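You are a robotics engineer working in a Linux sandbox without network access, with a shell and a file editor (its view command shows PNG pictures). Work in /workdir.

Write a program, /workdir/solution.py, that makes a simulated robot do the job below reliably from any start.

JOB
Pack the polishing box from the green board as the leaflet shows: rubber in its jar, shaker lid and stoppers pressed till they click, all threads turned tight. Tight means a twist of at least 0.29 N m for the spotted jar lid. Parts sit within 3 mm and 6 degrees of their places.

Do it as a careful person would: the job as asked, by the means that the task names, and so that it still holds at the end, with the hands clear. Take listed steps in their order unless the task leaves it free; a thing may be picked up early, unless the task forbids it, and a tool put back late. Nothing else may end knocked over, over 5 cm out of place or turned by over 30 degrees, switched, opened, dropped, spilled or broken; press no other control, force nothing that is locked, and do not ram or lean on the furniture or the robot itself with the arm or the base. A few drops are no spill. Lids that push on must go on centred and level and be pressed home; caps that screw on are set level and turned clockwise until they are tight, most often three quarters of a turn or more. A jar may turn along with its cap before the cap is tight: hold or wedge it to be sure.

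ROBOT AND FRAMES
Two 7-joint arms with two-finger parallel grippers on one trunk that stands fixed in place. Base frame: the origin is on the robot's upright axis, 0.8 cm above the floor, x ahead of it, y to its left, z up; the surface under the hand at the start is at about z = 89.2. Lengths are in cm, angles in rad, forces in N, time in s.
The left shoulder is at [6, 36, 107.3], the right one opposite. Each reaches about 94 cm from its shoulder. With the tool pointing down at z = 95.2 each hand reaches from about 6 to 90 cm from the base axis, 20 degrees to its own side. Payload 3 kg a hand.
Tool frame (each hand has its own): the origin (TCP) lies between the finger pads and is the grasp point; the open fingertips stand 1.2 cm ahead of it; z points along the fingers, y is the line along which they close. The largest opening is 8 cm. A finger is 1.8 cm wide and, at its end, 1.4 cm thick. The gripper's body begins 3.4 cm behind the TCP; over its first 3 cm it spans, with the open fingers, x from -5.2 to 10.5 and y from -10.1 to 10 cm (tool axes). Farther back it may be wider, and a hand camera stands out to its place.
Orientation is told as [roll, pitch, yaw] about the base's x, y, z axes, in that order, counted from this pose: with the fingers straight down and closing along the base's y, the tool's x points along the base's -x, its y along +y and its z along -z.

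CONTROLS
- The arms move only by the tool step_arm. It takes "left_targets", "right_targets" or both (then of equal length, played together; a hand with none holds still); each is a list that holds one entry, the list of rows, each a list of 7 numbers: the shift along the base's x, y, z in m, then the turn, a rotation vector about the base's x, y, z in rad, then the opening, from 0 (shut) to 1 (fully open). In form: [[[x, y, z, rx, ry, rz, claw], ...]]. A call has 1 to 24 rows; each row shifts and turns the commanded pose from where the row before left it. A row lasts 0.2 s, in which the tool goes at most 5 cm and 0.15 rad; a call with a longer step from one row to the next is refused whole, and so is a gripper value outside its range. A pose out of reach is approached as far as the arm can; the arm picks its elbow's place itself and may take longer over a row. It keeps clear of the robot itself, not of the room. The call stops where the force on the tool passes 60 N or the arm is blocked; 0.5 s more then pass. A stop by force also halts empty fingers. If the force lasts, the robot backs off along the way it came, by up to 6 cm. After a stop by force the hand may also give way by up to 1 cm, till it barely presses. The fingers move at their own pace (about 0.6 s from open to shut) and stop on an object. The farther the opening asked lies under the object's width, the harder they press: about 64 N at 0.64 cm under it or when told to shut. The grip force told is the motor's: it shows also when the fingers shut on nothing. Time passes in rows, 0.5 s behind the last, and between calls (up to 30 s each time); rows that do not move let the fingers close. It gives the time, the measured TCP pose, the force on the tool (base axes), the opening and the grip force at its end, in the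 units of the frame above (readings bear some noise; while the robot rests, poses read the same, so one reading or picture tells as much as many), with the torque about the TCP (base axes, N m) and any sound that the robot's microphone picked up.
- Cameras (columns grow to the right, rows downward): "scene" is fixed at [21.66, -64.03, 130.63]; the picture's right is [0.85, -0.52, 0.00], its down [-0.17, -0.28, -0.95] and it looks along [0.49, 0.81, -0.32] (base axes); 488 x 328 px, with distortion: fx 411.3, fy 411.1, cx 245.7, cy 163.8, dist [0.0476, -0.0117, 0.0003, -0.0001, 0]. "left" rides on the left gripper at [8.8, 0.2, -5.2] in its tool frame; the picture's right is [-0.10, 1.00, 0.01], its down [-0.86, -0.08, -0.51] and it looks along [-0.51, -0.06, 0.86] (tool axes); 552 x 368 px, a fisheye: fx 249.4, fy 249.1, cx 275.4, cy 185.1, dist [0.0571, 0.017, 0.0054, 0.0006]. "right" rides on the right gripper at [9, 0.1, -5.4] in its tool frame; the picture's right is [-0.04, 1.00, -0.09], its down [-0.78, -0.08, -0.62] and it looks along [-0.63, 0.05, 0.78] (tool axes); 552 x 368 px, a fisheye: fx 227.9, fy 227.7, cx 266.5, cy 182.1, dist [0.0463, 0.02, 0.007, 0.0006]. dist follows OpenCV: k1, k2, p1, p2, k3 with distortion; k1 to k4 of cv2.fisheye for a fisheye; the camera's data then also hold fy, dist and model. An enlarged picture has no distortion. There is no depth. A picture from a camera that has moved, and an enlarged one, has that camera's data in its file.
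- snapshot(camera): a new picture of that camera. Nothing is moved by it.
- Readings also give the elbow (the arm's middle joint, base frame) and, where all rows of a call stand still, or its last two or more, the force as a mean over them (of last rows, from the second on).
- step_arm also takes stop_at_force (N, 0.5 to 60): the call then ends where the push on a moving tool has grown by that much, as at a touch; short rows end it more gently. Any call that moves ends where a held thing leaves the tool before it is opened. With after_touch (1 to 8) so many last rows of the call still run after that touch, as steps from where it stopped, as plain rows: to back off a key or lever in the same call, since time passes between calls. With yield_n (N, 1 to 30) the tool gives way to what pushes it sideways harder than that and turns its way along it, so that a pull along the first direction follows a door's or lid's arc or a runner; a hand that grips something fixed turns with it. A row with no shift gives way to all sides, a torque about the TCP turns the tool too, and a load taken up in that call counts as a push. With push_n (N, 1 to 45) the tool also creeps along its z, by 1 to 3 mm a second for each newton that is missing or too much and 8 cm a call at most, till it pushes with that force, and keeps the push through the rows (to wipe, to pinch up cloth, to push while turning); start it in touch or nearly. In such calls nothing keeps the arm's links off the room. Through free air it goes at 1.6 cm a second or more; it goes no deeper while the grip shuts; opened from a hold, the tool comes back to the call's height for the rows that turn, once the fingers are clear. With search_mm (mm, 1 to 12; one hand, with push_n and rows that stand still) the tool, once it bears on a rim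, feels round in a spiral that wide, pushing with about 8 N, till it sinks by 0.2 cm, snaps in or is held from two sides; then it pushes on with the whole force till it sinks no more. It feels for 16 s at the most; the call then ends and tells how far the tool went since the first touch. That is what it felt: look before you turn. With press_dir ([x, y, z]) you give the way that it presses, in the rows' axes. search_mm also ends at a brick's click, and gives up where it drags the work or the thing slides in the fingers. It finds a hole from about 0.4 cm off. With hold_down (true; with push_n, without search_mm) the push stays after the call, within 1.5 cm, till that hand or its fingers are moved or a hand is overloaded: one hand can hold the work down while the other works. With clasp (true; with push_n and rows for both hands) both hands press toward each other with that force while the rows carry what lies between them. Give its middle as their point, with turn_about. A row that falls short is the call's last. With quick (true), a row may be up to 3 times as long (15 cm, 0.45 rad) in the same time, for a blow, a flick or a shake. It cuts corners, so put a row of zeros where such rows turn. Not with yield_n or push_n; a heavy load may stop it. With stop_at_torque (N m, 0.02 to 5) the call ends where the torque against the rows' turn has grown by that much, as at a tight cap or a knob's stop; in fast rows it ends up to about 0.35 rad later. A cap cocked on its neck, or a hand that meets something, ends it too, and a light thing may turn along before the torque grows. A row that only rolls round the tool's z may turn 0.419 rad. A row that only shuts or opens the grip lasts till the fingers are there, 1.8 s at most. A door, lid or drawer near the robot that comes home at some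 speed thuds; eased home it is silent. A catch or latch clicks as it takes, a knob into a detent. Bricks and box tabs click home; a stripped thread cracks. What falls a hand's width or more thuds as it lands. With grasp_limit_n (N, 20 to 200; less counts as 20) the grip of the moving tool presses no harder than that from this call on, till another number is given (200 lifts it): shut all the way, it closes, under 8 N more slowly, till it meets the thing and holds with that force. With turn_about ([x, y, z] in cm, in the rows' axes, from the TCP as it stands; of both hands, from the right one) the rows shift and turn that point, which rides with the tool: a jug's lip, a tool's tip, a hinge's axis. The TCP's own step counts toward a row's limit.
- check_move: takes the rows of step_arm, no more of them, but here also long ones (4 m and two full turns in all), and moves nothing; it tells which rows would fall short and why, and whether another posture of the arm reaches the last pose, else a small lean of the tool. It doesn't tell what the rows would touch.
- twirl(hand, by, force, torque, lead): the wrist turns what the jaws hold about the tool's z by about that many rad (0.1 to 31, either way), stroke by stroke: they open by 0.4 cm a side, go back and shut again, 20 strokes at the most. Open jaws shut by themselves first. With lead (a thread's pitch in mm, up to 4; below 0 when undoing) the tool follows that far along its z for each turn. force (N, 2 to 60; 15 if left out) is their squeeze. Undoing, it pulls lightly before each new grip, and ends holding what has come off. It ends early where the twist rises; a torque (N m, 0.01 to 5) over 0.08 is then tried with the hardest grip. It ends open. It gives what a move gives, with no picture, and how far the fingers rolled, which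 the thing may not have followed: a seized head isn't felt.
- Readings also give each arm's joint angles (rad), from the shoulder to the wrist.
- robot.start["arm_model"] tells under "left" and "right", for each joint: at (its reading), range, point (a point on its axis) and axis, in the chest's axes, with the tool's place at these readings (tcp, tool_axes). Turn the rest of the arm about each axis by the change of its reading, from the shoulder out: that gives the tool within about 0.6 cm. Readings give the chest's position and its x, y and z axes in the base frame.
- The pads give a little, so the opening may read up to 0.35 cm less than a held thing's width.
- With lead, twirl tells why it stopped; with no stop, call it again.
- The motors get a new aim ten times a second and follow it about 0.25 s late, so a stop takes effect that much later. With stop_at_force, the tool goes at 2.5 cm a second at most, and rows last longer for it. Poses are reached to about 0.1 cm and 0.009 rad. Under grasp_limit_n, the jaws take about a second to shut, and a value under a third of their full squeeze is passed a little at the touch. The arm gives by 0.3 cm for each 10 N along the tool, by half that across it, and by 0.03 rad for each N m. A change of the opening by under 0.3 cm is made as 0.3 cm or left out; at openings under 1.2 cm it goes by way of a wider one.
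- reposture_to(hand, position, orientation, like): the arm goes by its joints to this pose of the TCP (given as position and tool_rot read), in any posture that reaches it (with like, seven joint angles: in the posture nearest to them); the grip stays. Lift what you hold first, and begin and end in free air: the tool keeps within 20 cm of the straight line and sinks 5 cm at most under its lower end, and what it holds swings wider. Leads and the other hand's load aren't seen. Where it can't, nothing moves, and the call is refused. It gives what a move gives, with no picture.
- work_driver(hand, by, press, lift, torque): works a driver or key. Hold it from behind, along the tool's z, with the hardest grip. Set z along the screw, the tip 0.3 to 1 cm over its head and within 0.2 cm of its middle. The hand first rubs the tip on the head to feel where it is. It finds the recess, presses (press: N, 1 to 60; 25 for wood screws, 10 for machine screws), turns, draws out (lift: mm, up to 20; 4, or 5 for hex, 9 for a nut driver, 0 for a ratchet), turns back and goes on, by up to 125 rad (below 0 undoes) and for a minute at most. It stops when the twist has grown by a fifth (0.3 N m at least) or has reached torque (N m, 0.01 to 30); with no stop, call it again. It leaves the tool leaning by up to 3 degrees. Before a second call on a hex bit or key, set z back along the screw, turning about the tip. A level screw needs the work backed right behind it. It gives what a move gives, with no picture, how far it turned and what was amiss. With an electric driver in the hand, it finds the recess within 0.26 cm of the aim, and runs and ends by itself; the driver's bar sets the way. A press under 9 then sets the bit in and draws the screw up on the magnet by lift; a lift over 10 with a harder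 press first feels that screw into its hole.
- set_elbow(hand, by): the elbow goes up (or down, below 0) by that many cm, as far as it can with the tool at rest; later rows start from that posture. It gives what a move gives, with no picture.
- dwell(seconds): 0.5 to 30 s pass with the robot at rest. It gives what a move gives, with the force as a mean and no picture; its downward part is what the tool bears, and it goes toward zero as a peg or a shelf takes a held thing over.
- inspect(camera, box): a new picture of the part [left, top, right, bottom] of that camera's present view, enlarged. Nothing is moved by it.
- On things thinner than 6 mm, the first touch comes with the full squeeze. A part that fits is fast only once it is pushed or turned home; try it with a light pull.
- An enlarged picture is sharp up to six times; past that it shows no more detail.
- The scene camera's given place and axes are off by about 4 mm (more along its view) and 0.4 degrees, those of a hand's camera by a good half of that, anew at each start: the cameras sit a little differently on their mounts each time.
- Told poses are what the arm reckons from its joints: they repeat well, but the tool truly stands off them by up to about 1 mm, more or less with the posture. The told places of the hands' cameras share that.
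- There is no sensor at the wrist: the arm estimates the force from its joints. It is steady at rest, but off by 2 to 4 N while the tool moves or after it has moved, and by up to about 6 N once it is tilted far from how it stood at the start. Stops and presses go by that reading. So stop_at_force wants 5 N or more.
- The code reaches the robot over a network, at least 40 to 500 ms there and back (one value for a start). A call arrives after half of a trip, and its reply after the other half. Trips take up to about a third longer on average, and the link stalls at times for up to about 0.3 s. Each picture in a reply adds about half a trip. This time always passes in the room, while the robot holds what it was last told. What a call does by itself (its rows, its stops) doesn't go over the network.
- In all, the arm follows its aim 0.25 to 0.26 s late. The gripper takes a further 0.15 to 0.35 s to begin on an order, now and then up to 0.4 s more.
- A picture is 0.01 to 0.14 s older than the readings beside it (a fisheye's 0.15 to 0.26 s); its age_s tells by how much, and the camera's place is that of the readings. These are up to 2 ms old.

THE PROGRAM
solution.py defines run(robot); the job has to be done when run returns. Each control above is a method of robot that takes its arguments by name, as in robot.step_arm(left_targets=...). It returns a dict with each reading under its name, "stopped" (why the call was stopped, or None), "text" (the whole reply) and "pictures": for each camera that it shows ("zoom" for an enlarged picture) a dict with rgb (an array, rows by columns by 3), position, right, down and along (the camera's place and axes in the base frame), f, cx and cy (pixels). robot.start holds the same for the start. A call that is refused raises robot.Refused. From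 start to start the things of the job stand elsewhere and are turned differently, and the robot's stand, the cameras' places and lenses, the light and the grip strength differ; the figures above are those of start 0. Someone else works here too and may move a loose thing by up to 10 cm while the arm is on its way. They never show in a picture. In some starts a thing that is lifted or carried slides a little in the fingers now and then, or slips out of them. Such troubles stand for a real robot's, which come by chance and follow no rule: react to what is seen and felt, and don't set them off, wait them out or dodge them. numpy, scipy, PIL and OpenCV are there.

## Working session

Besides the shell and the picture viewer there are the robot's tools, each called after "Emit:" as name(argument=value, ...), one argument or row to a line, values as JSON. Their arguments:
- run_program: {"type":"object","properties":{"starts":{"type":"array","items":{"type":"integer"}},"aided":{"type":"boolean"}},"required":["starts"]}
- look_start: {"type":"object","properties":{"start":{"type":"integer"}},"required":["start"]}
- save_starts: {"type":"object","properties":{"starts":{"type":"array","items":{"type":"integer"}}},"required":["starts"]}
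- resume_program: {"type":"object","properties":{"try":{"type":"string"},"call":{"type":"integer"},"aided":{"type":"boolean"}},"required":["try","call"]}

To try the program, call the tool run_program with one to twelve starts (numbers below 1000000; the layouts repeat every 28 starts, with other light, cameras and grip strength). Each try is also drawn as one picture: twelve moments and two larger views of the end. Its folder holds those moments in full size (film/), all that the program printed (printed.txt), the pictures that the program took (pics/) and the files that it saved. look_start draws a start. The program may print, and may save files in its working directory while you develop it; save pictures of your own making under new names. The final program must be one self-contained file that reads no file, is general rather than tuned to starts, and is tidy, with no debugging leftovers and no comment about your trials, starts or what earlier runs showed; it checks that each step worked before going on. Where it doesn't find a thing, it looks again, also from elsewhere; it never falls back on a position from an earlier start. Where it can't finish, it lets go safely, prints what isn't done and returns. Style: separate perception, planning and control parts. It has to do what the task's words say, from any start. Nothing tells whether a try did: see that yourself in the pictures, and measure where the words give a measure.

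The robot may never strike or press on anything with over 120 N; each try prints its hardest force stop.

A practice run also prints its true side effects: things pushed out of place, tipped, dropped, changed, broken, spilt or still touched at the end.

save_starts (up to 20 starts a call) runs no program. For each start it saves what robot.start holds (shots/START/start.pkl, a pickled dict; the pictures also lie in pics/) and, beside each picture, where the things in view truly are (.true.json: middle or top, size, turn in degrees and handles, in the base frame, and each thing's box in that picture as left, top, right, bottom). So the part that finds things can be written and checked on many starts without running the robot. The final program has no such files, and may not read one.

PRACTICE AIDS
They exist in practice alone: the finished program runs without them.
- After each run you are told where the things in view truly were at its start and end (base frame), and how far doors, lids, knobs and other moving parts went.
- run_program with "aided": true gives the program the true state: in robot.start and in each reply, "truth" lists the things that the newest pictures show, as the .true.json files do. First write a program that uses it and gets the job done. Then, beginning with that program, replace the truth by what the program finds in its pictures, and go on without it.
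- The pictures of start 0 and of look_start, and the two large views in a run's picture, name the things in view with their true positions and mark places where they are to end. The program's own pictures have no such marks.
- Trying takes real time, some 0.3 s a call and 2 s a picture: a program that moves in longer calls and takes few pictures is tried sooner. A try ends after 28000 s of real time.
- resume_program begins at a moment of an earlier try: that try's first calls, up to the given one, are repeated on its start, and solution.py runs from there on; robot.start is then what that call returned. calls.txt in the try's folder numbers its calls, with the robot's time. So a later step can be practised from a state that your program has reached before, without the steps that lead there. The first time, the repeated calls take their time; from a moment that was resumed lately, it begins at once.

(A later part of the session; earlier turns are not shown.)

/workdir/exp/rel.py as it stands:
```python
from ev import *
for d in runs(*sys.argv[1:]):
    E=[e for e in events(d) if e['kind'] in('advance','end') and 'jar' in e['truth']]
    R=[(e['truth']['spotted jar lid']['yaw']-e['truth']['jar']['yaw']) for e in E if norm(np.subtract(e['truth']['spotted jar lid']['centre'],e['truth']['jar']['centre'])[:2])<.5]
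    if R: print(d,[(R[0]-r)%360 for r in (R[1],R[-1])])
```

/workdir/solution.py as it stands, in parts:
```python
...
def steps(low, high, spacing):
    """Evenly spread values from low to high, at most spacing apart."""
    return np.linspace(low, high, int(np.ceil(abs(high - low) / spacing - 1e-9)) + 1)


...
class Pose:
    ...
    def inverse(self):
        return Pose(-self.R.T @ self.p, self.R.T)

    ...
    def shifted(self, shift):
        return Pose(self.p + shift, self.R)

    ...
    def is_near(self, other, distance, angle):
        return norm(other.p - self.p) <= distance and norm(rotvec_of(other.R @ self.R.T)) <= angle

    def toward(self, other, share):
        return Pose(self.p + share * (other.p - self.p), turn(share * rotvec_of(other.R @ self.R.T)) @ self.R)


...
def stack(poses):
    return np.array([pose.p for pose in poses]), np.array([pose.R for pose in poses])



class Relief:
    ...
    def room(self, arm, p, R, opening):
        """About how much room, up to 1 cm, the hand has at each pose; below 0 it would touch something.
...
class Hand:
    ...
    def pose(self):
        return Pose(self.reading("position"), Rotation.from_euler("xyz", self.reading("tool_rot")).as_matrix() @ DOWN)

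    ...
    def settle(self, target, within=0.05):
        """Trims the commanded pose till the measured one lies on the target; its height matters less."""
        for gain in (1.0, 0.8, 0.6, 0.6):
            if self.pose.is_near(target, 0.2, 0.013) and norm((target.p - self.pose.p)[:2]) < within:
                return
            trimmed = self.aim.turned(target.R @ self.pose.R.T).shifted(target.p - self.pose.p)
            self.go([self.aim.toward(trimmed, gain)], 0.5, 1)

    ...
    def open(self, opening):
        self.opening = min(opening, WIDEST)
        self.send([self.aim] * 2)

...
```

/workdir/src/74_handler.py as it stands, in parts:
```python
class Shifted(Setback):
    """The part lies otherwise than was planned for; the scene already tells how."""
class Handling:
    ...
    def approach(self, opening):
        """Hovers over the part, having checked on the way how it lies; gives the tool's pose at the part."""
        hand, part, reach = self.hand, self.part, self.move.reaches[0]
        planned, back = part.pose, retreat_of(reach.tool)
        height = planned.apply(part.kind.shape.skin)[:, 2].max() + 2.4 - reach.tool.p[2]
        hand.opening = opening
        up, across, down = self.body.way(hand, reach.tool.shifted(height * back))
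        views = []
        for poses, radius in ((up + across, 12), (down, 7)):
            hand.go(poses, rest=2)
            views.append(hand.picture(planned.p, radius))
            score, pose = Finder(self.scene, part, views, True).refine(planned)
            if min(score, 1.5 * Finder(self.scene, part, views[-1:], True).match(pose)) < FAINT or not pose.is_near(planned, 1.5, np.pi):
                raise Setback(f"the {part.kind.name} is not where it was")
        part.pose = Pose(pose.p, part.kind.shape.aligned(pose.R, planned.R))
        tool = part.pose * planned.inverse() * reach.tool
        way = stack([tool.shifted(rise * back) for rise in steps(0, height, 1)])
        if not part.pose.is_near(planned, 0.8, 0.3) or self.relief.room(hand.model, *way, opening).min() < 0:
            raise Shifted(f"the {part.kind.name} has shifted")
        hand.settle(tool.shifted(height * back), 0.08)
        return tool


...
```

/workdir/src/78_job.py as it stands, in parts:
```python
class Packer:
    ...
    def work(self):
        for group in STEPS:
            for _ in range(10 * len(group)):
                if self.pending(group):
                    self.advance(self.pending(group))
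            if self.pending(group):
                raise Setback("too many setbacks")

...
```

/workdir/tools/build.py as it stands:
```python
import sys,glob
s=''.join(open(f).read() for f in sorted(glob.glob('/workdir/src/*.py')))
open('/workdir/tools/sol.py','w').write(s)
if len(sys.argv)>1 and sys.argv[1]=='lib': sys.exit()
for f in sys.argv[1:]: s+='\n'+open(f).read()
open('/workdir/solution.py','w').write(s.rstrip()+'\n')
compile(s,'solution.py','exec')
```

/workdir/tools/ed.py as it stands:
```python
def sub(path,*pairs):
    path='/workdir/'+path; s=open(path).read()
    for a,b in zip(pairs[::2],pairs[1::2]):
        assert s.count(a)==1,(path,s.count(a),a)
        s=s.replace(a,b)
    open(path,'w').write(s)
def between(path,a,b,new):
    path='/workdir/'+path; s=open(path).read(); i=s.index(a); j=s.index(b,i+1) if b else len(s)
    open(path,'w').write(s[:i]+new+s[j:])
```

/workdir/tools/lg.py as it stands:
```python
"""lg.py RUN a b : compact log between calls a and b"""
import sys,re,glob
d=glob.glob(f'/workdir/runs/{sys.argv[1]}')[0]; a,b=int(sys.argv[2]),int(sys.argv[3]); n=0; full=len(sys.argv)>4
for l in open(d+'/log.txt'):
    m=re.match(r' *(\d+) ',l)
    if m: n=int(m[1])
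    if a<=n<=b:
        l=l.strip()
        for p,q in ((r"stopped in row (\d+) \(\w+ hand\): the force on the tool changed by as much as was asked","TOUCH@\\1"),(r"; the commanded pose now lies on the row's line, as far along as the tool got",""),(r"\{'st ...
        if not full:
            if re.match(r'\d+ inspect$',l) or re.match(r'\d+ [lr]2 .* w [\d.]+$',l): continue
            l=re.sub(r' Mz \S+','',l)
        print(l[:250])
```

```bash
cd /workdir && cat src/72_lookout.py src/28_scene.py exp/log.py; cat tools/sm.py
```

```text
class Lookout:
    """Carries the cameras about and keeps the scene up to date."""

    OUTSKIRTS = [(-26, 2), (26, -2), (0, -16), (36, -20), (-36, -16), (38, 18), (-34, 20), (0, 4)]

    def __init__(self, body, scene):
        self.body, self.scene = body, scene

    def survey(self, pictures):
        """Finds the box, how the cameras sit, the leaflet, the parts and what else stands about."""
        scene, areas = self.scene, []
        first = self.spot_box([View(picture) for picture in pictures.values()])
        self.feel_deck(first)
        for name in sorted(HANDS, key=lambda name: name != first.name):
            hand = self.body.choose(name)
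            views = [self.view_box(hand, *angle) for angle in ((1.1, 33), (-0.2, 26), (-1.5, 30), (-2.8, 34))]
            hand.lens_offset, box = calibrate(views, scene.box)
            scene.place_box(box)
            areas.append(self.view_area(scene.box.apply([-26 * hand.model.side, 2 * hand.model.side, 0]), name))
        views = sum(areas, [])
        scene.leaflet = find_leaflet(views, scene.leaflet) or scene.leaflet
        doubtful = []
        for part in scene.parts:
            score, pose = Finder(scene, part, views).search()
            part.pose = pose if score > FAINT else None
            doubtful += [part] * bool(score < SURE)
        for part in doubtful:
            self.locate(part)
        scene.clutter = np.vstack([find_clutter(scene, views) for views in areas])

    def spot_box(self, wide):
        """Finds the box roughly, from other places too if need be; gives the hand that saw it."""
        for name, across in ((None, 0), ("right", -10), ("left", 10), ("right", -40), ("left", 40)):
            if name:
                hand = self.body.choose(name)
                hand.go(sum(self.body.way(hand, Pose([50, across, 130], DOWN)), []), rest=2)
                wide.append(hand.wide_picture())
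            guess = find_baize(wide, BOARD_HEIGHT)
            if guess:
                self.scene.place_box(guess)
                hand = self.body.choose(self.body.nearest(guess.p))
                box = find_box(self.view_box(hand, -0.2, 33), guess)
                if box:
                    self.scene.place_box(box)
                    return hand
        raise Setback("the box was not found")

    def feel_deck(self, hand):
        """Finds the box's height by touching its deck."""
        box = self.scene.box
        spot = box.apply([-2 * hand.model.side, 0, DECK + TIP + 2])
        hand.go(sum(self.body.way(hand, Pose(spot, tool_axes(0 * Z, heading_of(spot - hand.model.shoulder)))), []), rest=1)
        if hand.feel(-4 * Z, 1.2, 2, 2.8) < 0.3:
            raise Setback("the deck of the box was not felt")
        self.scene.place_box(Pose([*box.p[:2], hand.pose.p[2] - TIP - DECK], box.R))

    def view_box(self, hand, spin, distance):
        middle = self.scene.box.apply(DECK * Z)
        heading = heading_of(middle - hand.model.shoulder)
        axes = tool_axes(-0.15 * level(heading + np.pi / 2), heading + hand.model.side * spin)
        return self.body.look(hand, middle, 14, distance, axes @ GAZE, axes)

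    def follow_box(self):
        """Finds box and board anew after they may have been pushed."""
        scene, hand = self.scene, self.body.working
        for spin in (-0.2, 1.1, -1.5):
            box = track_frame(scene, scene.box, box_edges(scene, 0.15), self.view_box(hand, spin, 33))
            board = track_frame(scene, scene.board, board_edges(0.15), hand.picture(scene.board.p, 34))
            if box and board:
                return scene.shift(board, box)
        raise Setback("the box was lost from sight")

    def view_area(self, middle, name=None, radius=23, distance=42):
        """Three views of an area from different directions."""
        hand = self.body.choose(name or self.body.nearest(middle))
        sights = np.array([[0, 0, -1], [0.42, 0.25, -1], [-0.2, 0.5, -1]]) * [hand.model.side, 1, 1]
        return [self.body.look(hand, middle, radius, distance, self.scene.board.R @ sight) for sight in sights]

    def examine(self, part, place):
        """Looks for the part closely at this place; tells whether it is there."""
        score, pose = Finder(self.scene, part, self.view_area(place, None, 13, 30)).search()
        part.pose = None
        if score > LIKELY:
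            self.scene.place_part(part, pose)
        return score > LIKELY

    def locate(self, part):
        """Finds the part anew: where it was last, round there, then all over the table."""
        last = [] if part.pose is None else [np.r_[part.pose.p[:2], self.scene.ground(part.pose.p[None]) + 1]]
        if any(self.examine(part, place) for place in last):
            return
        for middle in last + [self.scene.board.apply([*place, 0]) for place in self.OUTSKIRTS]:
            score, pose = Finder(self.scene, part, self.view_area(middle)).search()
            if score > FAINT and self.examine(part, pose.p):
                return
        raise Setback(f"the {part.kind.name} was not found")

    def confirm(self, part, depth):
        """Checks by eye that a part that was felt to go into its seat, by depth, is there; else finds where it is."""
        hand = self.body.working
        if Finder(self.scene, part, [hand.picture(part.pose.p, 8)], True).shows_down(depth):
            return
        views = self.view_area(part.pose.p, hand.name, 13, 30)
        if not Finder(self.scene, part, views, True).shows_down(depth):
            score, pose = Finder(self.scene, part, views).search()
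            part.pose = pose if score > LIKELY else part.pose


@dataclass(eq=False)
class Part:
    """A part, how often it was carried, and the tool poses at which that went wrong."""
    kind: Kind
    pose: Pose = None
    packed: bool = False
    carries: int = 0
    mishaps: tuple = ()


class Scene:
    """What is known of the table: the poses of board and box, the parts, and points on other things."""

    def __init__(self):
        self.board = self.box = Pose([60, 0, BOARD_HEIGHT], turn(-np.pi / 2 * Z))
        self.parts = [Part(kind) for kind in (SPIRIT, OIL, POLISH, JAR_LID, BLOCK, STICK, SHAKER, JAR, SHAKER_LID, BRUSH,
                                              RUBBER, STOPPER, STOPPER, STOPPER)]
        self.leaflet = None
        self.clutter = np.zeros((0, 3))

    def place_box(self, box):
        """Sets box and board and, till it is seen, keeps room for the leaflet behind them."""
        self.board = self.box = box
        self.leaflet = box * Pose([0, BAIZE_SIZE[1] / 2 + LEAFLET.half[1] + 4, TABLE + LEAFLET.half[2]])

    def place_part(self, part, pose):
        """Notes where a part was found; what was taken for clutter there is that part."""
        part.pose = pose
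        self.clutter = self.clutter[KDTree(pose.apply(part.kind.shape.skin)).query(self.clutter)[0] > 1.2]

    def trim_clutter(self, point):
        """Gives up a centimetre of the room that is kept above the clutter round this point."""
        self.clutter[norm(self.clutter - point) < 20] -= Z

    def shift(self, board, box):
        """Moves the board with the parts that lie on it, and the box with those that are in it."""
        for part in self.others():
            if self.covers(WALLS, part.pose.p):
                part.pose = box * self.box.inverse() * part.pose
            elif self.covers(BOARD, part.pose.p):
                part.pose = board * self.board.inverse() * part.pose
        self.board, self.box = board, box

    def is_seated(self, step, pose):
        """Whether a part at this pose sits where the step puts it; the rubber may lie anyhow in its jar."""
        place = self.box * step.place
        shift = place.local(pose.p)
        if step.kind.soft:
            return norm(shift) < 2
        tilt = angle_between(step.kind.shape.aligned(pose.R, place.R)[:, 2], Z)
        return norm(shift[:2]) < 0.45 and -0.7 < shift[2] < 0.4 and tilt < 0.12

    def others(self, *left_out):
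        return [part for part in self.parts if part.pose is not None and part not in left_out]

    def solids(self, *left_out):
        """The shapes and poses of the leaflet and the parts."""
        parts = [(part.kind.shape, part.pose) for part in self.others(*left_out)]
        return parts + [(LEAFLET, self.leaflet)] * (self.leaflet is not None)

    def frame(self, area):
        return self.box if area in OF_BOX else self.board

    def covers(self, area, points):
        return area.covers(self.frame(area).local(points)[..., :2])

    def ground(self, points):
        """The height of the table, board or box under each point."""
        places = [frame.local(points)[..., :2] for frame in (self.board, self.box)]
        heights = np.full(places[0].shape[:-1], TABLE)
        for area in TERRACES + HOLES:
            heights[area.covers(places[area in OF_BOX])] = area.height
        return self.board.p[2] + heights

    def hides(self, points, eye, *left_out):
        """Which points the board's fittings, the leaflet or an opaque part hide from the eye."""
        hidden = np.zeros(len(points), bool)
        for area in (BOARD, *RACKS, WALLS):
            frame, centre, half = self.frame(area), np.array(area.centre), np.divide(area.size, 2)
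            hidden |= crosses_box(frame.local(points), frame.local(eye), [*(centre - half), TABLE], [*(centre + half), area.height - 0.5])
        for shape, pose in self.solids(*left_out):
            if shape is not JAR.shape:
                hidden |= shape.hides(pose.local(points), pose.local(eye))
        return hidden
# ---- dev harness ----
import pickle,time,traceback,builtins,base64,zlib
cv2.setNumThreads(1)
TN={'stone polish bottle':'polish bottle','stone spirit bottle':'spirit bottle','stone oil bottle':'oil bottle','small rubber jar':'jar','small polishing rubber':'rubber','pumice shaker':'shaker','short polish brush':'brush','small cork block':'cork block','cork stopper':'stopper'}
class G: log=None; n=0; t=0; truth={}; packer=None; ev=None; depth=0; texts=set(); fresh=[]
def L(*a): print(' '*G.depth+' '.join(str(x) for x in a),file=G.log)
def r2(v,d=2): return [round(float(x),d)+0 for x in v]
def note_truth(T):
    out=[]; G.fresh=T
    for t in T:
        name=TN.get(t['name'],t['name']); c=np.array(t['centre'])
        if name=='stopper':
            old=[k for k in G.truth if k.startswith('stopper')]
            near=[k for k in old if norm(np.array(G.truth[k]['centre'])-c)<1.2]
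            gone=[k for k in old if all(norm(np.array(G.truth[k]['centre'])-u['centre'])>=1.2 for u in T if u['name']==t['name'])]
            name=near[0] if near else f'stopper{len(old)}' if len(old)<3 else min(gone or old,key=lambda k:(-G.truth[k].get('moved',0) if G.truth[k].get('moved',0)>G.n-8 else 0,norm(np.array(G.truth[k]['centre'])-c)))
        o=G.truth.get(name); t=dict(t); G.truth[name]=t
        t['ref']=o['ref'] if o else (c,t.get('tilt',0)); t['moved']=o['moved'] if o else 0
        if norm(t['ref'][0]-c)>.15 or abs(t['ref'][1]-t.get('tilt',0))>2:
            t['ref']=(c,t.get('tilt',0)); t['moved']=G.n; out.append(f"{name}@{t['centre']} y{t.get('yaw')} t{t.get('tilt',0)}")
    return out
def sw(r,h,least=22):
    a=G.packer.body.arms[h]; T=Pose(r[h+'_position'],Rotation.from_euler('xyz',r[h+'_tool_rot']).as_matrix()@DOWN); w=a.postures(*stack([T])).wrist[0]-a.shoulder
    el=np.array(r[h+'_elbow'])-a.shoulder; u=unit(w); el-=u*(el@u); up=unit(Z-u*u[2]); s=np.degrees(np.arctan2(el@np.cross(up,u),el@up))
    return [f"SW{s:.0f} ez{r[h+'_elbow'][2]:.0f} q{r2(r[h+'_joint angles'],1)}"]*int(abs(s)>=least)
class Proxy:
    def __init__(s,r): s.r=r; s.start=r.start; s.Refused=r.Refused
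    def __getattr__(s,k):
        def f(**a):
            try: r=getattr(s.r,k)(**a)
            except s.r.Refused as e: G.n+=1; L(G.n,k,'REFUSED',e); raise
            G.n+=1; G.t=r.get('t',G.t); mv=note_truth(r.get('truth') or [])
            if k=='step_arm':
                h='left' if 'left_targets' in a else 'right'; o={x:v for x,v in a.items() if 'targets' not in x and x!='press_dir'}
                extra=[l for l in r['text'].split('\n') if not re.match(r'(t:|left_|right_|chest|left joints|right joints|hardest press|stops so far)',l)]
                L(f"{G.n} {G.t:.0f}s {h[0]}{len(a[h+'_targets'][0])}",r[h+'_position'],r2(r[h+'_tool_rot']),'F',r2(r[h+'_ft_force'],0),'Mz',r[h+'_moment'][2],'w',r[h+'_grip_width'],o or '','|'.join(extra)[:230],*mv,*sw(r,h))
            elif k in ('set_elbow','reposture_to'): L(G.n,k,r[a['hand']+'_position'],*sw(r,a['hand'],0),*mv,r['stopped'] or '')
            elif k=='check_move':
                if 'every row is in reach' not in r['text']: L(G.n,'check',r['text'][:200].replace('\n','|'))
            else: L(G.n,k,*mv)
            return r
        return f
pp=lambda P:None if P is None else (P.p,P.R)
def state():
    k=G.packer; s=k.scene
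    return dict(n=G.n,box=pp(s.box),board=pp(s.board),leaflet=pp(s.leaflet),parts=[(pp(p.pose),p.packed) for p in s.parts],done=[sum(STEPS,[]).index(x) for x in k.done],
      hands={n:(pp(h.aim),h.opening,pp(h.lens_offset)) for n,h in k.body.hands.items()},truth=dict(G.truth))
def event(kind,**a): pickle.dump(dict(kind=kind,**state(),**a),G.ev); G.ev.flush()
def err(part,pose=None):
    pose=pose or part.pose
    if pose is None: return f'{part.kind.name}: none'
    T=[t for n,t in G.truth.items() if n.rstrip('012')==part.kind.name]; s=f'{part.kind.name}: {r2(pose.p)} tilt {np.degrees(angle_between(pose.axis,Z)):.0f}'
    if T: t=min(T,key=lambda t:norm(pose.p-t['centre'])); s+=f" err {r2(pose.p-t['centre'])} true tilt {t.get('tilt',0)}"
    return s
def hook(cls,name,before=None,after=None):
    f=getattr(cls,name) if cls else globals()[name]
    def g(*a,**k):
        if before: L('>',name,before(*a,**k))
        G.depth+=1; G.stack.append(name)
        try: r=f(*a,**k)
        except Setback as e: L('!',name,e); raise
        finally: G.depth-=1; G.stack.pop()
        if after: L('<',name,after(r,*a,**k))
        return r
    setattr(cls,name,g) if cls else globals().__setitem__(name,g)
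MAXSET=7; G.setbacks=0; G.stack=[]; G.carry=None
lean=lambda P:int(np.degrees(angle_between(P.axis,-Z))+.5)*(1 if P.R[2,0]>=0 else -1)
def _adv(k,p):
    if G.setbacks>=MAXSET: raise Setback('dev limit')
    event('advance',clutter=k.scene.clutter.astype(np.float32),readings={x:v for x,v in k.body.hands['left'].readings.items() if x!='pictures'}); return f'=========== {[s.name for s in p]} call {G.n} t {G.t:.0f} cpu {time.process_time():.0f}'
def _run(c):
    G.carry=c; m=c.move; return f'{err(c.part)} {c.hand.name} leans {[lean(r.tool) for r in m.reaches]} w {m.grasp.width if m.grasp else "DRAG"} at {m.grasp and r2(m.grasp.tool.p)} cost {m.cost:.1f} to {r2(m.seat.pose.p)} {"SEAT" if m.seat.step else "rest"}'
def _pic(v,h,*a):
    c=G.carry; event('view',hand=h.name,tool=pp(v.tool),opening=v.opening,scale=v.scale,stack=list(G.stack),part=c and c.scene.parts.index(c.part),held=c and pp(getattr(c,"held",None)),step=c and c.move.seat.step and sum(STEPS,[]).index(c.move.seat.step))
_p=Hand.picture
def _picture(h,*a): v=_p(h,*a); _pic(v,h); return v
Hand.picture=_picture
hook(Packer,'advance',_adv)
hook(Carry,'run',_run,lambda r,c:err(c.part))
hook(Drag,'run',_run,lambda r,c:err(c.part))
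hook(Carry,'take',None,lambda r,c:err(c.part))
hook(Carry,'regard',None,lambda v,c,*a:err(c.part,c.hand.pose*c.held)+f' match {Finder(c.scene,c.part,[v],True).match(v.tool*c.held):.2f}')
hook(Carry,'lower',lambda c,s,p:r2(p.p),lambda r,c,s,p:f'{r} left {c.hand.pose.p[2]-p.p[2]:.2f}')
hook(Carry,'set_aside',lambda c:'')
hook(None,'sighted_place',None,lambda r,sc,s,v:r2(r.p-s.pose.p))
hook(Lookout,'locate',lambda l,p:err(p),lambda r,l,p:err(p))
hook(Lookout,'follow_box',None,lambda r,l:f"{r2(l.scene.box.p)} true {G.truth.get('fitted polishing box',{}).get('centre')} board {r2(l.scene.board.apply(.2*Y))} true {G.truth.get('baize work board',{}).get('centre')}")
hook(Closer,'tighten',None,lambda r,c,*w:f"{r and round(r,2)} {r2(w,0)} rel {G.truth and (G.truth['spotted jar lid']['yaw']-G.truth['jar']['yaw'])%360}")
hook(Closer,'take_lid',None,lambda r,c:f"grip {r[0].reading('grip_force')}")
hook(Lookout,'confirm',None,lambda r,l,p,*a:err(p))
hook(Finder,'shows_down',None,lambda r,f,s:f'{r} '+str(r2([f.match(f.fit(f.part.pose.shifted(z*Z),(.1,.1,.1,.02,.02,.02))) for z in (0,s)])))
hook(Lookout,'survey',None,lambda r,l,*a:'\n'.join([f"box {r2(l.scene.box.p)} {np.degrees(heading_of(l.scene.box.R[:,0])):.1f} true {[(t['centre'],t['yaw']) for n,t in G.truth.items() if 'box' in n]} clutter {len(l.scene.clutter)}"]+[err(p) for p in l.scene.parts]))
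for n in ('press','screw'): hook(Closer,n,lambda c:err(c.part),lambda r,c:f'{r} '+err(c.part))
def print(*a,**k):
    a=[str(x) for x in a]
    if 'file' in k or re.match('Stopped|Not done|The box|.*Error',a[0],re.S): builtins.print(*[x[:60] if 'Not done' in x else x for x in a],**k)
    if 'file' not in k: L('PRINT',*a); G.setbacks+='Looking again' in a[0]
_i=Packer.__init__
def _init(k,robot):
    _i(k,robot); G.packer=k
    if RESUME:
        S=RESUME; P=lambda x:x and Pose(*x); s=k.scene; s.board=P(S.get('board',S['box'])); s.box,s.leaflet,s.clutter=P(S['box']),P(S['leaflet']),S['clutter'].astype(float); G.n=S['n']; G.truth=S['truth']
        for p,(a,b) in zip(s.parts,S['parts']): p.pose,p.packed=P(a),b
        k.done=[sum(STEPS,[])[i] for i in S['done']]
        for n,h in k.body.hands.items(): a,h.opening,o=S['hands'][n]; h.aim,h.lens_offset=P(a),P(o); h.readings.update(S['readings'])
        k.lookout.survey=lambda *a:None
        if S.get('count'):
            adv=k.advance; left=[S['count']]
            def limited(p):
                if not left[0]: raise Setback('enough')
                left[0]-=1; return adv(p)
            k.advance=limited
Packer.__init__=_init
RESUME=None
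_main=run
def run(robot):
    G.log=open('log.txt','w',buffering=1); G.ev=open('events.pkl','wb'); p=Proxy(robot)
    if RESUME: p.start=RESUME['start']
    else: note_truth(robot.start.get('truth') or [])
    pickle.dump(dict(p.start),open('start.pkl','wb'))
    try: _main(p)
    except Exception: L(traceback.format_exc()); print(traceback.format_exc()[-200:])
    L('END',G.n,G.t,'cpu',time.process_time()); event('end')
"""sm.py RUNS: one line a carry"""
import sys,re,glob
for p in sys.argv[1:]:
  for d in sorted(glob.glob(f'/workdir/runs/{p}*')):
    print('==',d[14:]); rows=[]; n=0
    for l in open(d+'/log.txt'):
        if m:=re.search(r'> advance.* call (\d+)',l): n=m[1]
        elif m:=re.search(r'> run (.*?):.* (left|right) leans (\[.*?\]) w (\S+) .*cost (\S+) .* (SEAT|rest)',l): rows.append([f"{n} {m[1].split()[-1] if 'bottle' not in m[1] else m[1].split()[0]} {m[2][0]}{m[3].replace(' ','')}{'' if m[6]=='SEAT' else ' rest'}",''])
        elif not rows:
            if m:=re.search(r'> locate (.*?):',l): print(' doubt',m[1],end=';')
        elif m:=re.search(r'< lower (\w+) left (\S+)',l): rows[-1][1]+=f' F{m[2]}' if m[1]=='False' else ''
        elif m:=re.search(r'< tighten (\S+)',l): rows[-1][1]+=' '+m[1]
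        elif m:=re.search(r'< take_lid grip (\d+)',l): rows[-1][1]+='' if ' g' in rows[-1][1] else ' g'+m[1]
        elif 'leant on' in l: rows[-1][1]+=' LEANT'
        elif 'passed its limit' in l: rows[-1][1]+=' LIMIT'
        elif 'shows_down False' in l: rows[-1][1]+='?'
        elif 'search_mm' in l: rows[-1][1]+='s'
        elif 'left the tool' in l: rows[-1][1]+=' SLIP'
        elif m:=re.search(r'PRINT (.*)',l): rows[-1][1]+=' !'+re.sub('the |Looking again: |Planning anew: ','',m[1])[:60]
        elif 'Traceback' in l: rows[-1][1]+=' CRASH'
        elif m:=re.search(r'heard: (?!snap)(\w+)',l): rows[-1][1]+=' '+m[1]
    print(' | '.join(a+b if b or 'rest' in a else '.' for a,b in rows), '|', l.strip()[:30])
```

```bash
cd /workdir && cp -r src bak/src6 && grep -h -o "[^|]*leant on[^|]*" runs/*/log.txt | sort | uniq -c | sort -rn | head; grep -l "leant on" runs/*/log.txt; cat src/10_geometry.py | sed -n 1,101p
```

```text
      1   407 796s r4 [47.08, -30.55, 98.85] [-0.01, 1.16, 1.04] F [4.0, -1.0, 1.0] Mz -0.18 w 4.39  the right forearm leant on something, up to 67 N
      1   214 470s r2 [87.0, -4.97, 93.79] [-0.3, 0.53, 2.64] F [0.0, -2.0, -4.0] Mz 0.11 w 0.0  the right forearm leant on something, up to 15 N spotted jar lid@[90.2, -2.8, 91.6] y97.0 t0 SW-25 ez117 q[0.1, 1.0, 0.4, 1.1, -0.9, 0.6, -1.9]
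      1   213 469s r10 [86.9, -4.48, 93.44] [-0.32, 0.52, 2.64] F [-1.0, -1.0, 2.0] Mz 0.13 w 0.0 {'push_n': np.float64(8.4)} the right forearm leant on something, up to 15 N jar@[61.6, -12.0, 97.7] y164.0 t0 rubber@[61.6, -12.2, 97.4] y-130.0 t0 spotted jar lid@[89.4, -2.5, 93.4] y106.0 t47 SW-26 ez117 q[0.1, 1.0, 0.5, 1.1, -0.9, 0.6, -1.9]
runs/020_start23/log.txt
runs/025_start16/log.txt

# ======================================================================================
# Geometry
# ======================================================================================

X, Y, Z = np.eye(3)


def norm(v):
    return np.sqrt(np.einsum("...i,...i", v, v))


def unit(v):
    v = np.asarray(v, float)
    return v / np.maximum(norm(v), 1e-9)[..., None]


def turn(rotvec):
    return cv2.Rodrigues(np.asarray(rotvec, float))[0]


def rotvec_of(matrix):
    return Rotation.from_matrix(matrix).as_rotvec()


def wrap(angle):
    return (angle + np.pi) % (2 * np.pi) - np.pi


def heading_of(v):
    return np.arctan2(v[..., 1], v[..., 0])


def level(angle):
    """The horizontal unit vector with this heading."""
    return np.stack([np.cos(angle), np.sin(angle), np.zeros_like(angle, float)], -1)


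def angle_between(a, b):
    return np.arccos(np.clip(np.sum(unit(a) * unit(b), -1), -1, 1))


def shortest_turn(a, b):
    """The smallest rotation that takes direction a to direction b."""
    axis = np.cross(a, b)
    if norm(axis) < 1e-8:
        axis = np.cross(a, X if abs(a[0]) < 0.9 else Y)
    return turn(unit(axis) * angle_between(a, b))


def steps(low, high, spacing):
    """Evenly spread values from low to high, at most spacing apart."""
    return np.linspace(low, high, int(np.ceil(abs(high - low) / spacing - 1e-9)) + 1)


def grid(*axes):
    return np.stack(np.meshgrid(*axes, indexing="ij"), -1).reshape(-1, len(axes)).astype(float)


def disc(radius):
    """A round kernel with this radius in cells."""
    span = np.arange(-int(radius + 0.4), int(radius + 0.4) + 1)
    return (np.hypot(*np.meshgrid(span, span)) <= radius + 0.4).astype(np.uint8)


class Pose:
    """A rigid frame: its origin p and its axes, the columns of R."""

    def __init__(self, p=(0, 0, 0), R=None):
        self.p = np.array(p, float)
        self.R = np.eye(3) if R is None else np.array(R, float)

    def __mul__(self, other):
        return Pose(self.p + self.R @ other.p, self.R @ other.R)

    @property
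    def axis(self):
        return self.R[:, 2]

    def inverse(self):
        return Pose(-self.R.T @ self.p, self.R.T)

    def apply(self, points):
        return np.asarray(points) @ self.R.T + self.p

    def local(self, points):
        return (np.asarray(points) - self.p) @ self.R

    def shifted(self, shift):
        return Pose(self.p + shift, self.R)

    def turned(self, matrix, about=None):
        about = self.p if about is None else about
        return Pose(about + matrix @ (self.p - about), matrix @ self.R)

    def is_near(self, other, distance, angle):
        return norm(other.p - self.p) <= distance and norm(rotvec_of(other.R @ self.R.T)) <= angle

    def toward(self, other, share):
        return Pose(self.p + share * (other.p - self.p), turn(share * rotvec_of(other.R @ self.R.T)) @ self.R)
```

```bash
cd /workdir && cat > /tmp/e1.py <<'EOF'
from ed import *
sub('src/78_job.py','range(10 * len(group))','range(20 * len(group))')
sub('src/74_handler.py','''        tool = part.pose * planned.inverse() * reach.tool
        way = stack([tool.shifted(rise * back) for rise in steps(0, height, 1)])
        if not part.pose.is_near(planned, 0.8, 0.3) or self.relief.room(hand.model, *way, opening).min() < 0:
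            raise Shifted(f"the {part.kind.name} has shifted")
        hand.settle(tool.shifted(height * back), 0.08)
        return tool
''','''        centred = part.pose * planned.inverse() * reach.tool
        for tool in (centred.toward(reach.tool, share) for share in (0, 0.5, 1) if part.pose.is_near(planned, 0.8, 0.3)):
            way = stack([tool.shifted(rise * back) for rise in steps(0, height, 1)])
            if tool.is_near(centred, 0.13, 0.07) and self.relief.room(hand.model, *way, opening).min() >= 0:
                hand.settle(tool.shifted(height * back), 0.08)
                return tool
        raise Shifted(f"the {part.kind.name} has shifted")
''')
EOF
./py /tmp/e1.py && ./py tools/build.py exp/log.py && ./py -c "import ast;ast.parse(open('solution.py').read())"
```

```text
(no output)
```

Emit:
run_program(
  starts=[15,12,13,14,17,18],
  aided=true,
)

```text
start 15: the program ran to its end; ended at 568 s after 316 calls; force stops 0; side effects: none; picture: runs/027_start15/film.png
truly, at the start (base frame, cm): stone polish bottle middle [75.5, -6.1, 95.9], turned 136.0 degrees; stone spirit bottle middle [74.6, -13.3, 95.9], turned 16.0 degrees; stone oil bottle middle [70.1, -3.3, 95.9], turned -142.0 degrees; small rubber jar middle [90.2, 33.9, 94.4], turned 12.0 degrees; small polishing rubber middle [77.6, 42.5, 93.7], turned -58.0 degrees; pumice shaker middle [71.2, 32.7, 93.2], turned -123.0 degrees; short polish brush middle [72.7, 41.0, 97.3], turned -58.0 degrees; shellac stick middle [66.1, -4.8, 91.6], turned 134.0 degrees; small cork block middle [66.8, -18.4, 91.1], turned 12.0 degrees; cork stopper middle [57.0, -12.5, 90.9], turned 78.0 degrees; cork stopper middle [58.8, 6.4, 92.1], turned 67.0 degrees; cork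 stopper middle [54.5, -1.0, 90.9], turned -177.0 degrees; spotted jar lid middle [82.5, 35.1, 91.7], turned -86.0 degrees; shaker lid middle [98.7, 38.6, 90.3], turned -6.0 degrees; fitted polishing box middle [74.1, 14.1, 93.5], turned -106.0 degrees
truly, at the end (base frame, cm): stone polish bottle middle [75.6, -6.1, 95.9], turned 136.0 degrees; stone spirit bottle middle [74.7, -13.3, 95.9], turned 16.0 degrees; stone oil bottle middle [70.2, -3.3, 95.9], turned -142.0 degrees; small rubber jar middle [72.8, 22.1, 96.6], turned 43.0 degrees; small polishing rubber middle [73.0, 22.0, 96.3], turned -121.0 degrees; pumice shaker middle [70.4, 15.5, 95.8], turned -149.0 degrees; short polish brush middle [62.7, 42.3, 90.5], turned 178.0 degrees; shellac stick middle [66.2, -4.8, 91.6], turned 106.0 degrees; small cork block middle [66.8, -18.4, 91.1], turned 12.0 degrees; cork stopper middle [57.0, -12.5, 90.9], turned 78.0 degrees; cork stopper middle [59.0, 6.3, 92.1], turned 67.0 degrees; cork stopper middle [54.5, -1.0, 90.9], turned -177.0 degrees; spotted jar lid middle [72.8, 22.1, 99.6], turned -153.0 degrees; shaker lid middle [94.5, 42.5, 90.3], turned -9.0 degrees; checked polishing rubber middle [91.8, 49.8, 92.0]; lid middle [105.5, 59.0, 103.9], turned -120.0 degrees
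Stopped: the left hand finds no place to look from.
Not done: shaker lid, shellac stick, cork block, polish bott

start 12: the program ran to its end; ended at 1286 s after 775 calls; force stops 0; side effects: none; picture: runs/027_start12/film.png
truly, at the start (base frame, cm): stone polish bottle middle [30.7, -27.5, 92.2], turned -118.0 degrees; stone spirit bottle middle [55.7, -50.8, 91.9], turned 158.0 degrees; stone oil bottle middle [35.1, -21.5, 91.6], turned 64.0 degrees; small rubber jar middle [77.2, -1.4, 94.5], turned 168.0 degrees; small polishing rubber middle [71.1, 0.2, 93.9], turned -49.0 degrees; pumice shaker middle [73.7, 19.3, 91.6], turned 156.0 degrees; short polish brush middle [64.7, 11.3, 97.3], turned -36.0 degrees; shellac stick middle [53.4, -29.4, 91.8], turned -95.0 degrees; small cork block middle [50.2, -38.5, 93.3], turned -62.0 degrees; cork stopper middle [44.7, -17.5, 91.0], turned 75.0 degrees; cork stopper middle [48.1, -29.9, 92.2], turned 86.0 degrees; cork stopper middle [65.1, -33.0, 92.2], turned -70.0 degrees; spotted jar lid middle [82.2, 4.4, 91.8], turned -60.0 degrees; shaker lid middle [91.6, 6.8, 90.5], turned 84.0 degrees; fitted polishing box middle [63.2, -13.5, 93.6], turned -117.0 degrees; leaflet middle [86.1, -24.9, 103.2], turned -117.0 degrees
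truly, at the end (base frame, cm): stone polish bottle middle [71.4, -9.3, 97.2], turned 72.0 degrees; stone spirit bottle middle [67.9, -15.8, 97.2], turned 86.0 degrees; stone oil bottle middle [64.7, -21.6, 97.2], turned 73.0 degrees; small rubber jar middle [64.0, -6.1, 96.7], turned 133.0 degrees; small polishing rubber middle [63.9, -6.1, 96.5], turned 104.0 degrees; pumice shaker middle [60.3, -11.8, 95.9], turned 54.0 degrees; short polish brush middle [63.2, -25.4, 98.5], turned -25.0 degrees; shellac stick middle [59.4, -23.2, 95.7], turned -28.0 degrees; small cork block middle [56.6, -18.3, 95.7], turned -118.0 degrees; cork stopper middle [67.9, -15.8, 102.2], turned -4.0 degrees; cork stopper middle [71.4, -9.3, 102.2], turned 178.0 degrees; cork stopper middle [64.7, -21.6, 102.2], turned 22.0 degrees; spotted jar lid middle [64.0, -6.1, 99.8], turned 130.0 degrees; shaker lid middle [60.3, -11.8, 97.9], turned 135.0 degrees
The box is packed.

start 13: the program ran to its end; ended at 494 s after 263 calls; force stops 0; side effects: none; picture: runs/027_start13/film.png
truly, at the start (base frame, cm): stone polish bottle middle [66.5, -28.4, 95.4], turned -16.0 degrees; stone spirit bottle middle [65.0, -44.7, 91.3], turned 166.0 degrees; stone oil bottle middle [64.1, -21.4, 95.4], turned -61.0 degrees; small rubber jar middle [79.6, 8.4, 93.9], turned 23.0 degrees; small polishing rubber middle [83.8, 24.2, 92.0], turned 96.0 degrees; pumice shaker middle [75.0, 22.1, 92.7], turned 16.0 degrees; short polish brush middle [69.8, 22.1, 96.8], turned -84.0 degrees; shellac stick middle [56.5, -19.3, 91.1], turned 128.0 degrees; small cork block middle [58.7, -28.8, 92.7], turned -37.0 degrees; cork stopper middle [43.0, -26.8, 90.4], turned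 -83.0 degrees; cork stopper middle [45.4, -17.7, 90.4], turned 116.0 degrees; cork stopper middle [49.9, -13.7, 91.6], turned -6.0 degrees; spotted jar lid middle [73.8, 29.6, 90.0], turned -66.0 degrees; shaker lid middle [93.6, 11.9, 89.8], turned -104.0 degrees; fitted polishing box middle [67.3, -4.7, 93.0], turned -114.0 degrees; baize work board middle [67.5, -4.8, 91.2], turned -114.0 degrees
truly, at the end (base frame, cm): stone polish bottle middle [66.5, -28.5, 95.4], turned -16.0 degrees; stone spirit bottle middle [65.0, -44.7, 91.3], turned 166.0 degrees; stone oil bottle middle [64.1, -21.4, 95.4], turned -61.0 degrees; small rubber jar middle [67.0, 3.4, 96.1], turned -177.0 degrees; small polishing rubber middle [67.2, 3.2, 95.8], turned -119.0 degrees; pumice shaker middle [63.8, -2.8, 95.3], turned -49.0 degrees; short polish brush middle [70.0, 22.1, 96.8], turned -84.0 degrees; shellac stick middle [56.6, -19.3, 91.1], turned 63.0 degrees; small cork block middle [58.8, -28.8, 92.7], turned -37.0 degrees; cork stopper middle [43.0, -26.8, 90.4], turned -83.0 degrees; cork stopper middle [45.4, -17.7, 90.4], turned 116.0 degrees; cork stopper middle [50.0, -13.8, 91.6], turned -6.0 degrees; spotted jar lid middle [67.0, 3.4, 99.1], turned -6.0 degrees; shaker lid middle [99.1, 9.4, 89.8], turned -90.0 degrees
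Stopped: no way was found to fetch the shaker lid.
Not done: shaker lid, shellac stick, cork block, polish bott

start 14: the program ran to its end; ended at 1281 s after 642 calls; force stops 0; side effects: none; picture: runs/027_start14/film.png
truly, at the start (base frame, cm): stone polish bottle middle [77.3, -11.8, 96.3], turned -41.0 degrees; stone spirit bottle middle [69.6, -26.4, 92.1], turned 166.0 degrees; stone oil bottle middle [59.5, 6.1, 96.3], turned -82.0 degrees; small rubber jar middle [86.4, 26.5, 94.8], turned -120.0 degrees; small polishing rubber middle [86.2, 36.8, 94.1], turned 38.0 degrees; pumice shaker middle [68.7, 30.7, 93.6], turned -61.0 degrees; short polish brush middle [72.6, 37.8, 97.7], turned -118.0 degrees; shellac stick middle [67.3, -3.5, 92.0], turned 50.0 degrees; small cork block middle [60.8, -17.2, 93.2], turned 69.0 degrees; cork stopper middle [48.5, -9.6, 91.3], turned -139.0 degrees; cork stopper middle [58.1, -2.2, 92.5], turned 88.0 degrees; cork stopper middle [53.1, -19.8, 91.3], turned -137.0 degrees; spotted jar lid middle [75.4, 45.2, 90.9], turned -64.0 degrees; shaker lid middle [83.3, 45.5, 90.7], turned 90.0 degrees; fitted polishing box middle [73.9, 10.8, 93.9], turned -106.0 degrees; baize work board middle [74.1, 10.8, 92.1], turned -106.0 degrees
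truly, at the end (base frame, cm): stone polish bottle middle [81.0, 16.7, 97.5], turned -88.0 degrees; stone spirit bottle middle [78.7, 9.8, 97.5], turned -2.0 degrees; stone oil bottle middle [76.8, 3.3, 97.5], turned 31.0 degrees; small rubber jar middle [73.0, 18.6, 97.0], turned 13.0 degrees; small polishing rubber middle [73.0, 18.4, 96.7], turned 153.0 degrees; pumice shaker middle [70.5, 12.1, 96.2], turned -68.0 degrees; short polish brush middle [75.9, -0.5, 98.8], turned 111.0 degrees; shellac stick middle [71.8, 0.8, 96.0], turned 72.0 degrees; small cork block middle [68.1, 5.2, 96.0], turned 72.0 degrees; cork stopper middle [78.7, 9.8, 102.5], turned 133.0 degrees; cork stopper middle [81.0, 16.7, 102.5], turned -52.0 degrees; cork stopper middle [76.8, 3.3, 102.5], turned -20.0 degrees; spotted jar lid middle [73.0, 18.6, 100.0], turned -122.0 degrees; shaker lid middle [70.5, 12.1, 98.2], turned -23.0 degrees
The box is packed.

start 17: the program ran to its end; ended at 863 s after 512 calls; force stops 0; side effects: none; picture: runs/027_start17/film.png
truly, at the start (base frame, cm): stone polish bottle middle [62.1, -28.3, 95.6], turned -65.0 degrees; stone spirit bottle middle [60.3, -36.6, 95.6], turned 148.0 degrees; stone oil bottle middle [46.1, -10.8, 95.6], turned -74.0 degrees; small rubber jar middle [74.8, 7.7, 94.1], turned 88.0 degrees; small polishing rubber middle [68.2, 16.9, 93.4], turned 40.0 degrees; pumice shaker middle [63.2, 17.7, 92.9], turned -146.0 degrees; short polish brush middle [59.8, 20.0, 97.0], turned 57.0 degrees; shellac stick middle [52.3, -25.2, 91.3], turned 117.0 degrees; small cork block middle [53.8, -39.4, 90.8], turned -175.0 degrees; cork stopper middle [44.7, -16.4, 91.8], turned 20.0 degrees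; cork stopper middle [52.4, -31.1, 91.8], turned 47.0 degrees; cork stopper middle [38.0, -31.6, 90.6], turned 166.0 degrees; spotted jar lid middle [78.1, 20.4, 90.8], turned 101.0 degrees; shaker lid middle [69.6, 28.0, 90.0], turned 56.0 degrees; leaflet middle [84.9, -14.8, 102.7], turned -108.0 degrees; fitted polishing box middle [60.5, -6.9, 93.2], turned -108.0 degrees
truly, at the end (base frame, cm): stone polish bottle middle [67.3, -1.0, 96.8], turned -2.0 degrees; stone spirit bottle middle [65.0, -7.9, 96.8], turned 170.0 degrees; stone oil bottle middle [62.9, -14.4, 96.8], turned -82.0 degrees; small rubber jar middle [59.3, 1.1, 96.3], turned 79.0 degrees; small polishing rubber middle [59.4, 1.0, 96.0], turned -91.0 degrees; pumice shaker middle [56.7, -5.4, 95.5], turned 47.0 degrees; short polish brush middle [62.0, -18.2, 98.1], turned 118.0 degrees; shellac stick middle [57.9, -16.8, 95.3], turned 71.0 degrees; small cork block middle [54.3, -12.6, 95.3], turned -108.0 degrees; cork stopper middle [65.0, -7.9, 101.8], turned -38.0 degrees; cork stopper middle [62.9, -14.4, 101.8], turned 60.0 degrees; cork stopper middle [67.3, -1.0, 101.8], turned -142.0 degrees; spotted jar lid middle [59.3, 1.1, 99.3], turned -133.0 degrees; shaker lid middle [56.7, -5.4, 97.5], turned -41.0 degrees
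The box is packed.

start 18: the program ran to its end; ended at 1458 s after 659 calls; force stops 0; side effects: none; picture: runs/027_start18/film.png
truly, at the start (base frame, cm): stone polish bottle middle [65.0, -17.3, 95.6], turned -15.0 degrees; stone spirit bottle middle [65.9, -29.5, 95.6], turned -140.0 degrees; stone oil bottle middle [58.4, -17.3, 95.6], turned -151.0 degrees; small rubber jar middle [71.3, 17.6, 94.1], turned 107.0 degrees; small polishing rubber middle [67.5, 25.6, 93.4], turned 143.0 degrees; pumice shaker middle [58.2, 19.4, 92.9], turned 113.0 degrees; short polish brush middle [59.3, 28.3, 97.0], turned -102.0 degrees; shellac stick middle [51.9, -15.2, 91.3], turned 139.0 degrees; small cork block middle [51.6, -24.0, 92.9], turned 177.0 degrees; cork stopper middle [42.6, -9.5, 90.5], turned 48.0 degrees; cork stopper middle [43.0, -27.5, 90.6], turned -30.0 degrees; cork stopper middle [35.7, -17.5, 90.4], turned 15.0 degrees; spotted jar lid middle [85.0, 26.1, 90.2], turned -34.0 degrees; shaker lid middle [73.8, 25.0, 91.2], turned -131.0 degrees; fitted polishing box middle [61.2, 1.4, 93.2], turned -105.0 degrees; baize work board middle [61.4, 1.4, 91.4], turned -105.0 degrees
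truly, at the end (base frame, cm): stone polish bottle middle [67.6, 7.5, 96.8], turned 29.0 degrees; stone spirit bottle middle [65.8, 0.5, 96.8], turned -85.0 degrees; stone oil bottle middle [64.1, -5.9, 96.8], turned -148.0 degrees; small rubber jar middle [59.5, 9.3, 96.3], turned -22.0 degrees; small polishing rubber middle [59.7, 9.3, 96.0], turned 0.0 degrees; pumice shaker middle [57.4, 2.6, 95.5], turned 134.0 degrees; short polish brush middle [63.4, -10.0, 98.1], turned 139.0 degrees; shellac stick middle [59.1, -8.8, 95.3], turned 164.0 degrees; small cork block middle [55.2, -4.6, 95.3], turned 74.0 degrees; cork stopper middle [67.6, 7.5, 101.8], turned 56.0 degrees; cork stopper middle [64.1, -5.9, 101.8], turned -114.0 degrees; cork stopper middle [65.8, 0.5, 101.8], turned -74.0 degrees; spotted jar lid middle [59.5, 9.3, 99.3], turned -144.0 degrees; shaker lid middle [57.4, 2.6, 97.5], turned -157.0 degrees
The box is packed.
```

```bash
cd /workdir; ./py tools/sm.py 027; ./py exp/rel.py 027; cat tools/lq.sh; grep -n "advance" runs/027_start13/log.txt | cut -c1-120 | tail -5;  grep -n "advance" runs/027_start15/log.txt | cut -c1-120| tail -7
```

```text
== 027_start12
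 doubt shaker;. | . | 105 lid l[-15,-15] g54 0.28 0.22 0.41 0.42 | 269 shaker l[10,0,45,-45] rest SLIP !left arm stopped on its way. | 292 shaker l[8,8,45,-45] rest | . | . | 368 stick r[-8,-8,45,-45] rest | 398 stick r[45,-45] SLIP !right arm stopped on its way. | . | . | 462 spirit r[0,0,45,-45] rest | . | 540 oil l[0,0,45,-45] rest | . | . | . | . | . | 750 brush r[-7,-8] !The box is packed. | END 775 1286.1 cpu 122.9522826
== 027_start13
 doubt polish bottle;. | . | 107 lid l[0,0] g59 0.43 0.44 | . | 213 lid l[38,38] !shaker lid is not where it was. !Stopped: no way was found to fetch shaker lid. !Not done: shaker lid, shellac stick, cork block, polis | END 263 494.0 cpu 54.554057729
== 027_start14
 doubt shellac stick; doubt stopper;. | . | 121 lid l[7,8] g34 0.29 0.0 0.61 | . | 271 lid l[0,0]s | 304 stick r[0,0,45,-45] rest | . | . | . | . | 424 spirit r[0,0,53,-38] rest | . | . | 501 stopper l[45,-23,45,-45] rest | . | 560 stopper r[45,-23,-23,68] rest | . | 621 brush l[15,15] !The box is packed. | END 642 1280.5 cpu 99.27868097
== 027_start15
 doubt polish bottle; doubt shaker; doubt rubber; doubt stopper;. | . | 132 lid l[0,0] g29 0.0 0.62 | . | 246 brush l[-45,45] rest | 274 lid l[43,32] rest !left hand finds no place to look from. !Stopped: left hand finds no place to look from. !Not done: shaker lid, shellac stick, cork block, polis | END 316 567.8 cpu 90.866882019
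== 027_start17
 doubt shaker;61 jar l[0,0] !jar is not where it was. | . | . | 117 lid l[9,23]? g31 0.5 | . | . | 252 stick l[0,0,45,-45] rest | . | 307 block r[-23,68,0,0] rest | . | . | . | . | . | . | . | 491 brush r[-8,-8] !The box is packed. | END 512 862.9 cpu 71.503808251
== 027_start18
 doubt polish bottle; doubt shaker; doubt brush;. | . | 122 lid l[-8,-7] g39 0.29 0.2 0.56 | . | . | 291 block l[0,0] rest SLIP !left arm stopped on its way. | 317 oil l[0,0] rest | 345 polish r[7,8] rest | . | . | . | . | . | 489 stopper l[23,-68] SLIP !left arm stopped on its way. | . | . | 582 stopper r[45,-23,-23,68] rest | . | 638 brush l[7,8] !The box is packed. | END 659 1458.0 cpu 114.5631712
027_start12 [270.0, 270.0]
027_start13 [270.0, 270.0]
027_start14 [271.0, 271.0]
027_start15 [270.0, 270.0]
027_start17 [270.0, 270.0]
027_start18 [271.0, 271.0]
#!/bin/bash
/workdir/py /workdir/tools/lg.py "$@" | grep -v "^[0-9]* [lr][0-9]* .* w [0-9.]* *\(SW.*\)\?$" | grep -v "advance\|sighted\|^! \|set_elbow" | cut -c1-220
233:> advance =========== ['shaker'] call 193 t 372 cpu 36
264:> advance =========== ['shaker'] call 213 t 411 cpu 37
265:> advance =========== ['shaker lid'] call 213 t 411 cpu 37
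288:> advance =========== ['shaker lid'] call 233 t 445 cpu 42
314: ! advance no way was found to fetch the shaker lid
153:> advance =========== ['spotted jar lid'] call 132 t 269 cpu 53
188:> advance =========== ['spotted jar lid'] call 156 t 309 cpu 55
262:> advance =========== ['shaker'] call 225 t 420 cpu 57
296:> advance =========== ['shaker'] call 246 t 457 cpu 59
297:> advance =========== ['shaker lid'] call 246 t 457 cpu 59
333:> advance =========== ['shaker lid'] call 274 t 520 cpu 77
379: ! advance the left hand finds no place to look from
```

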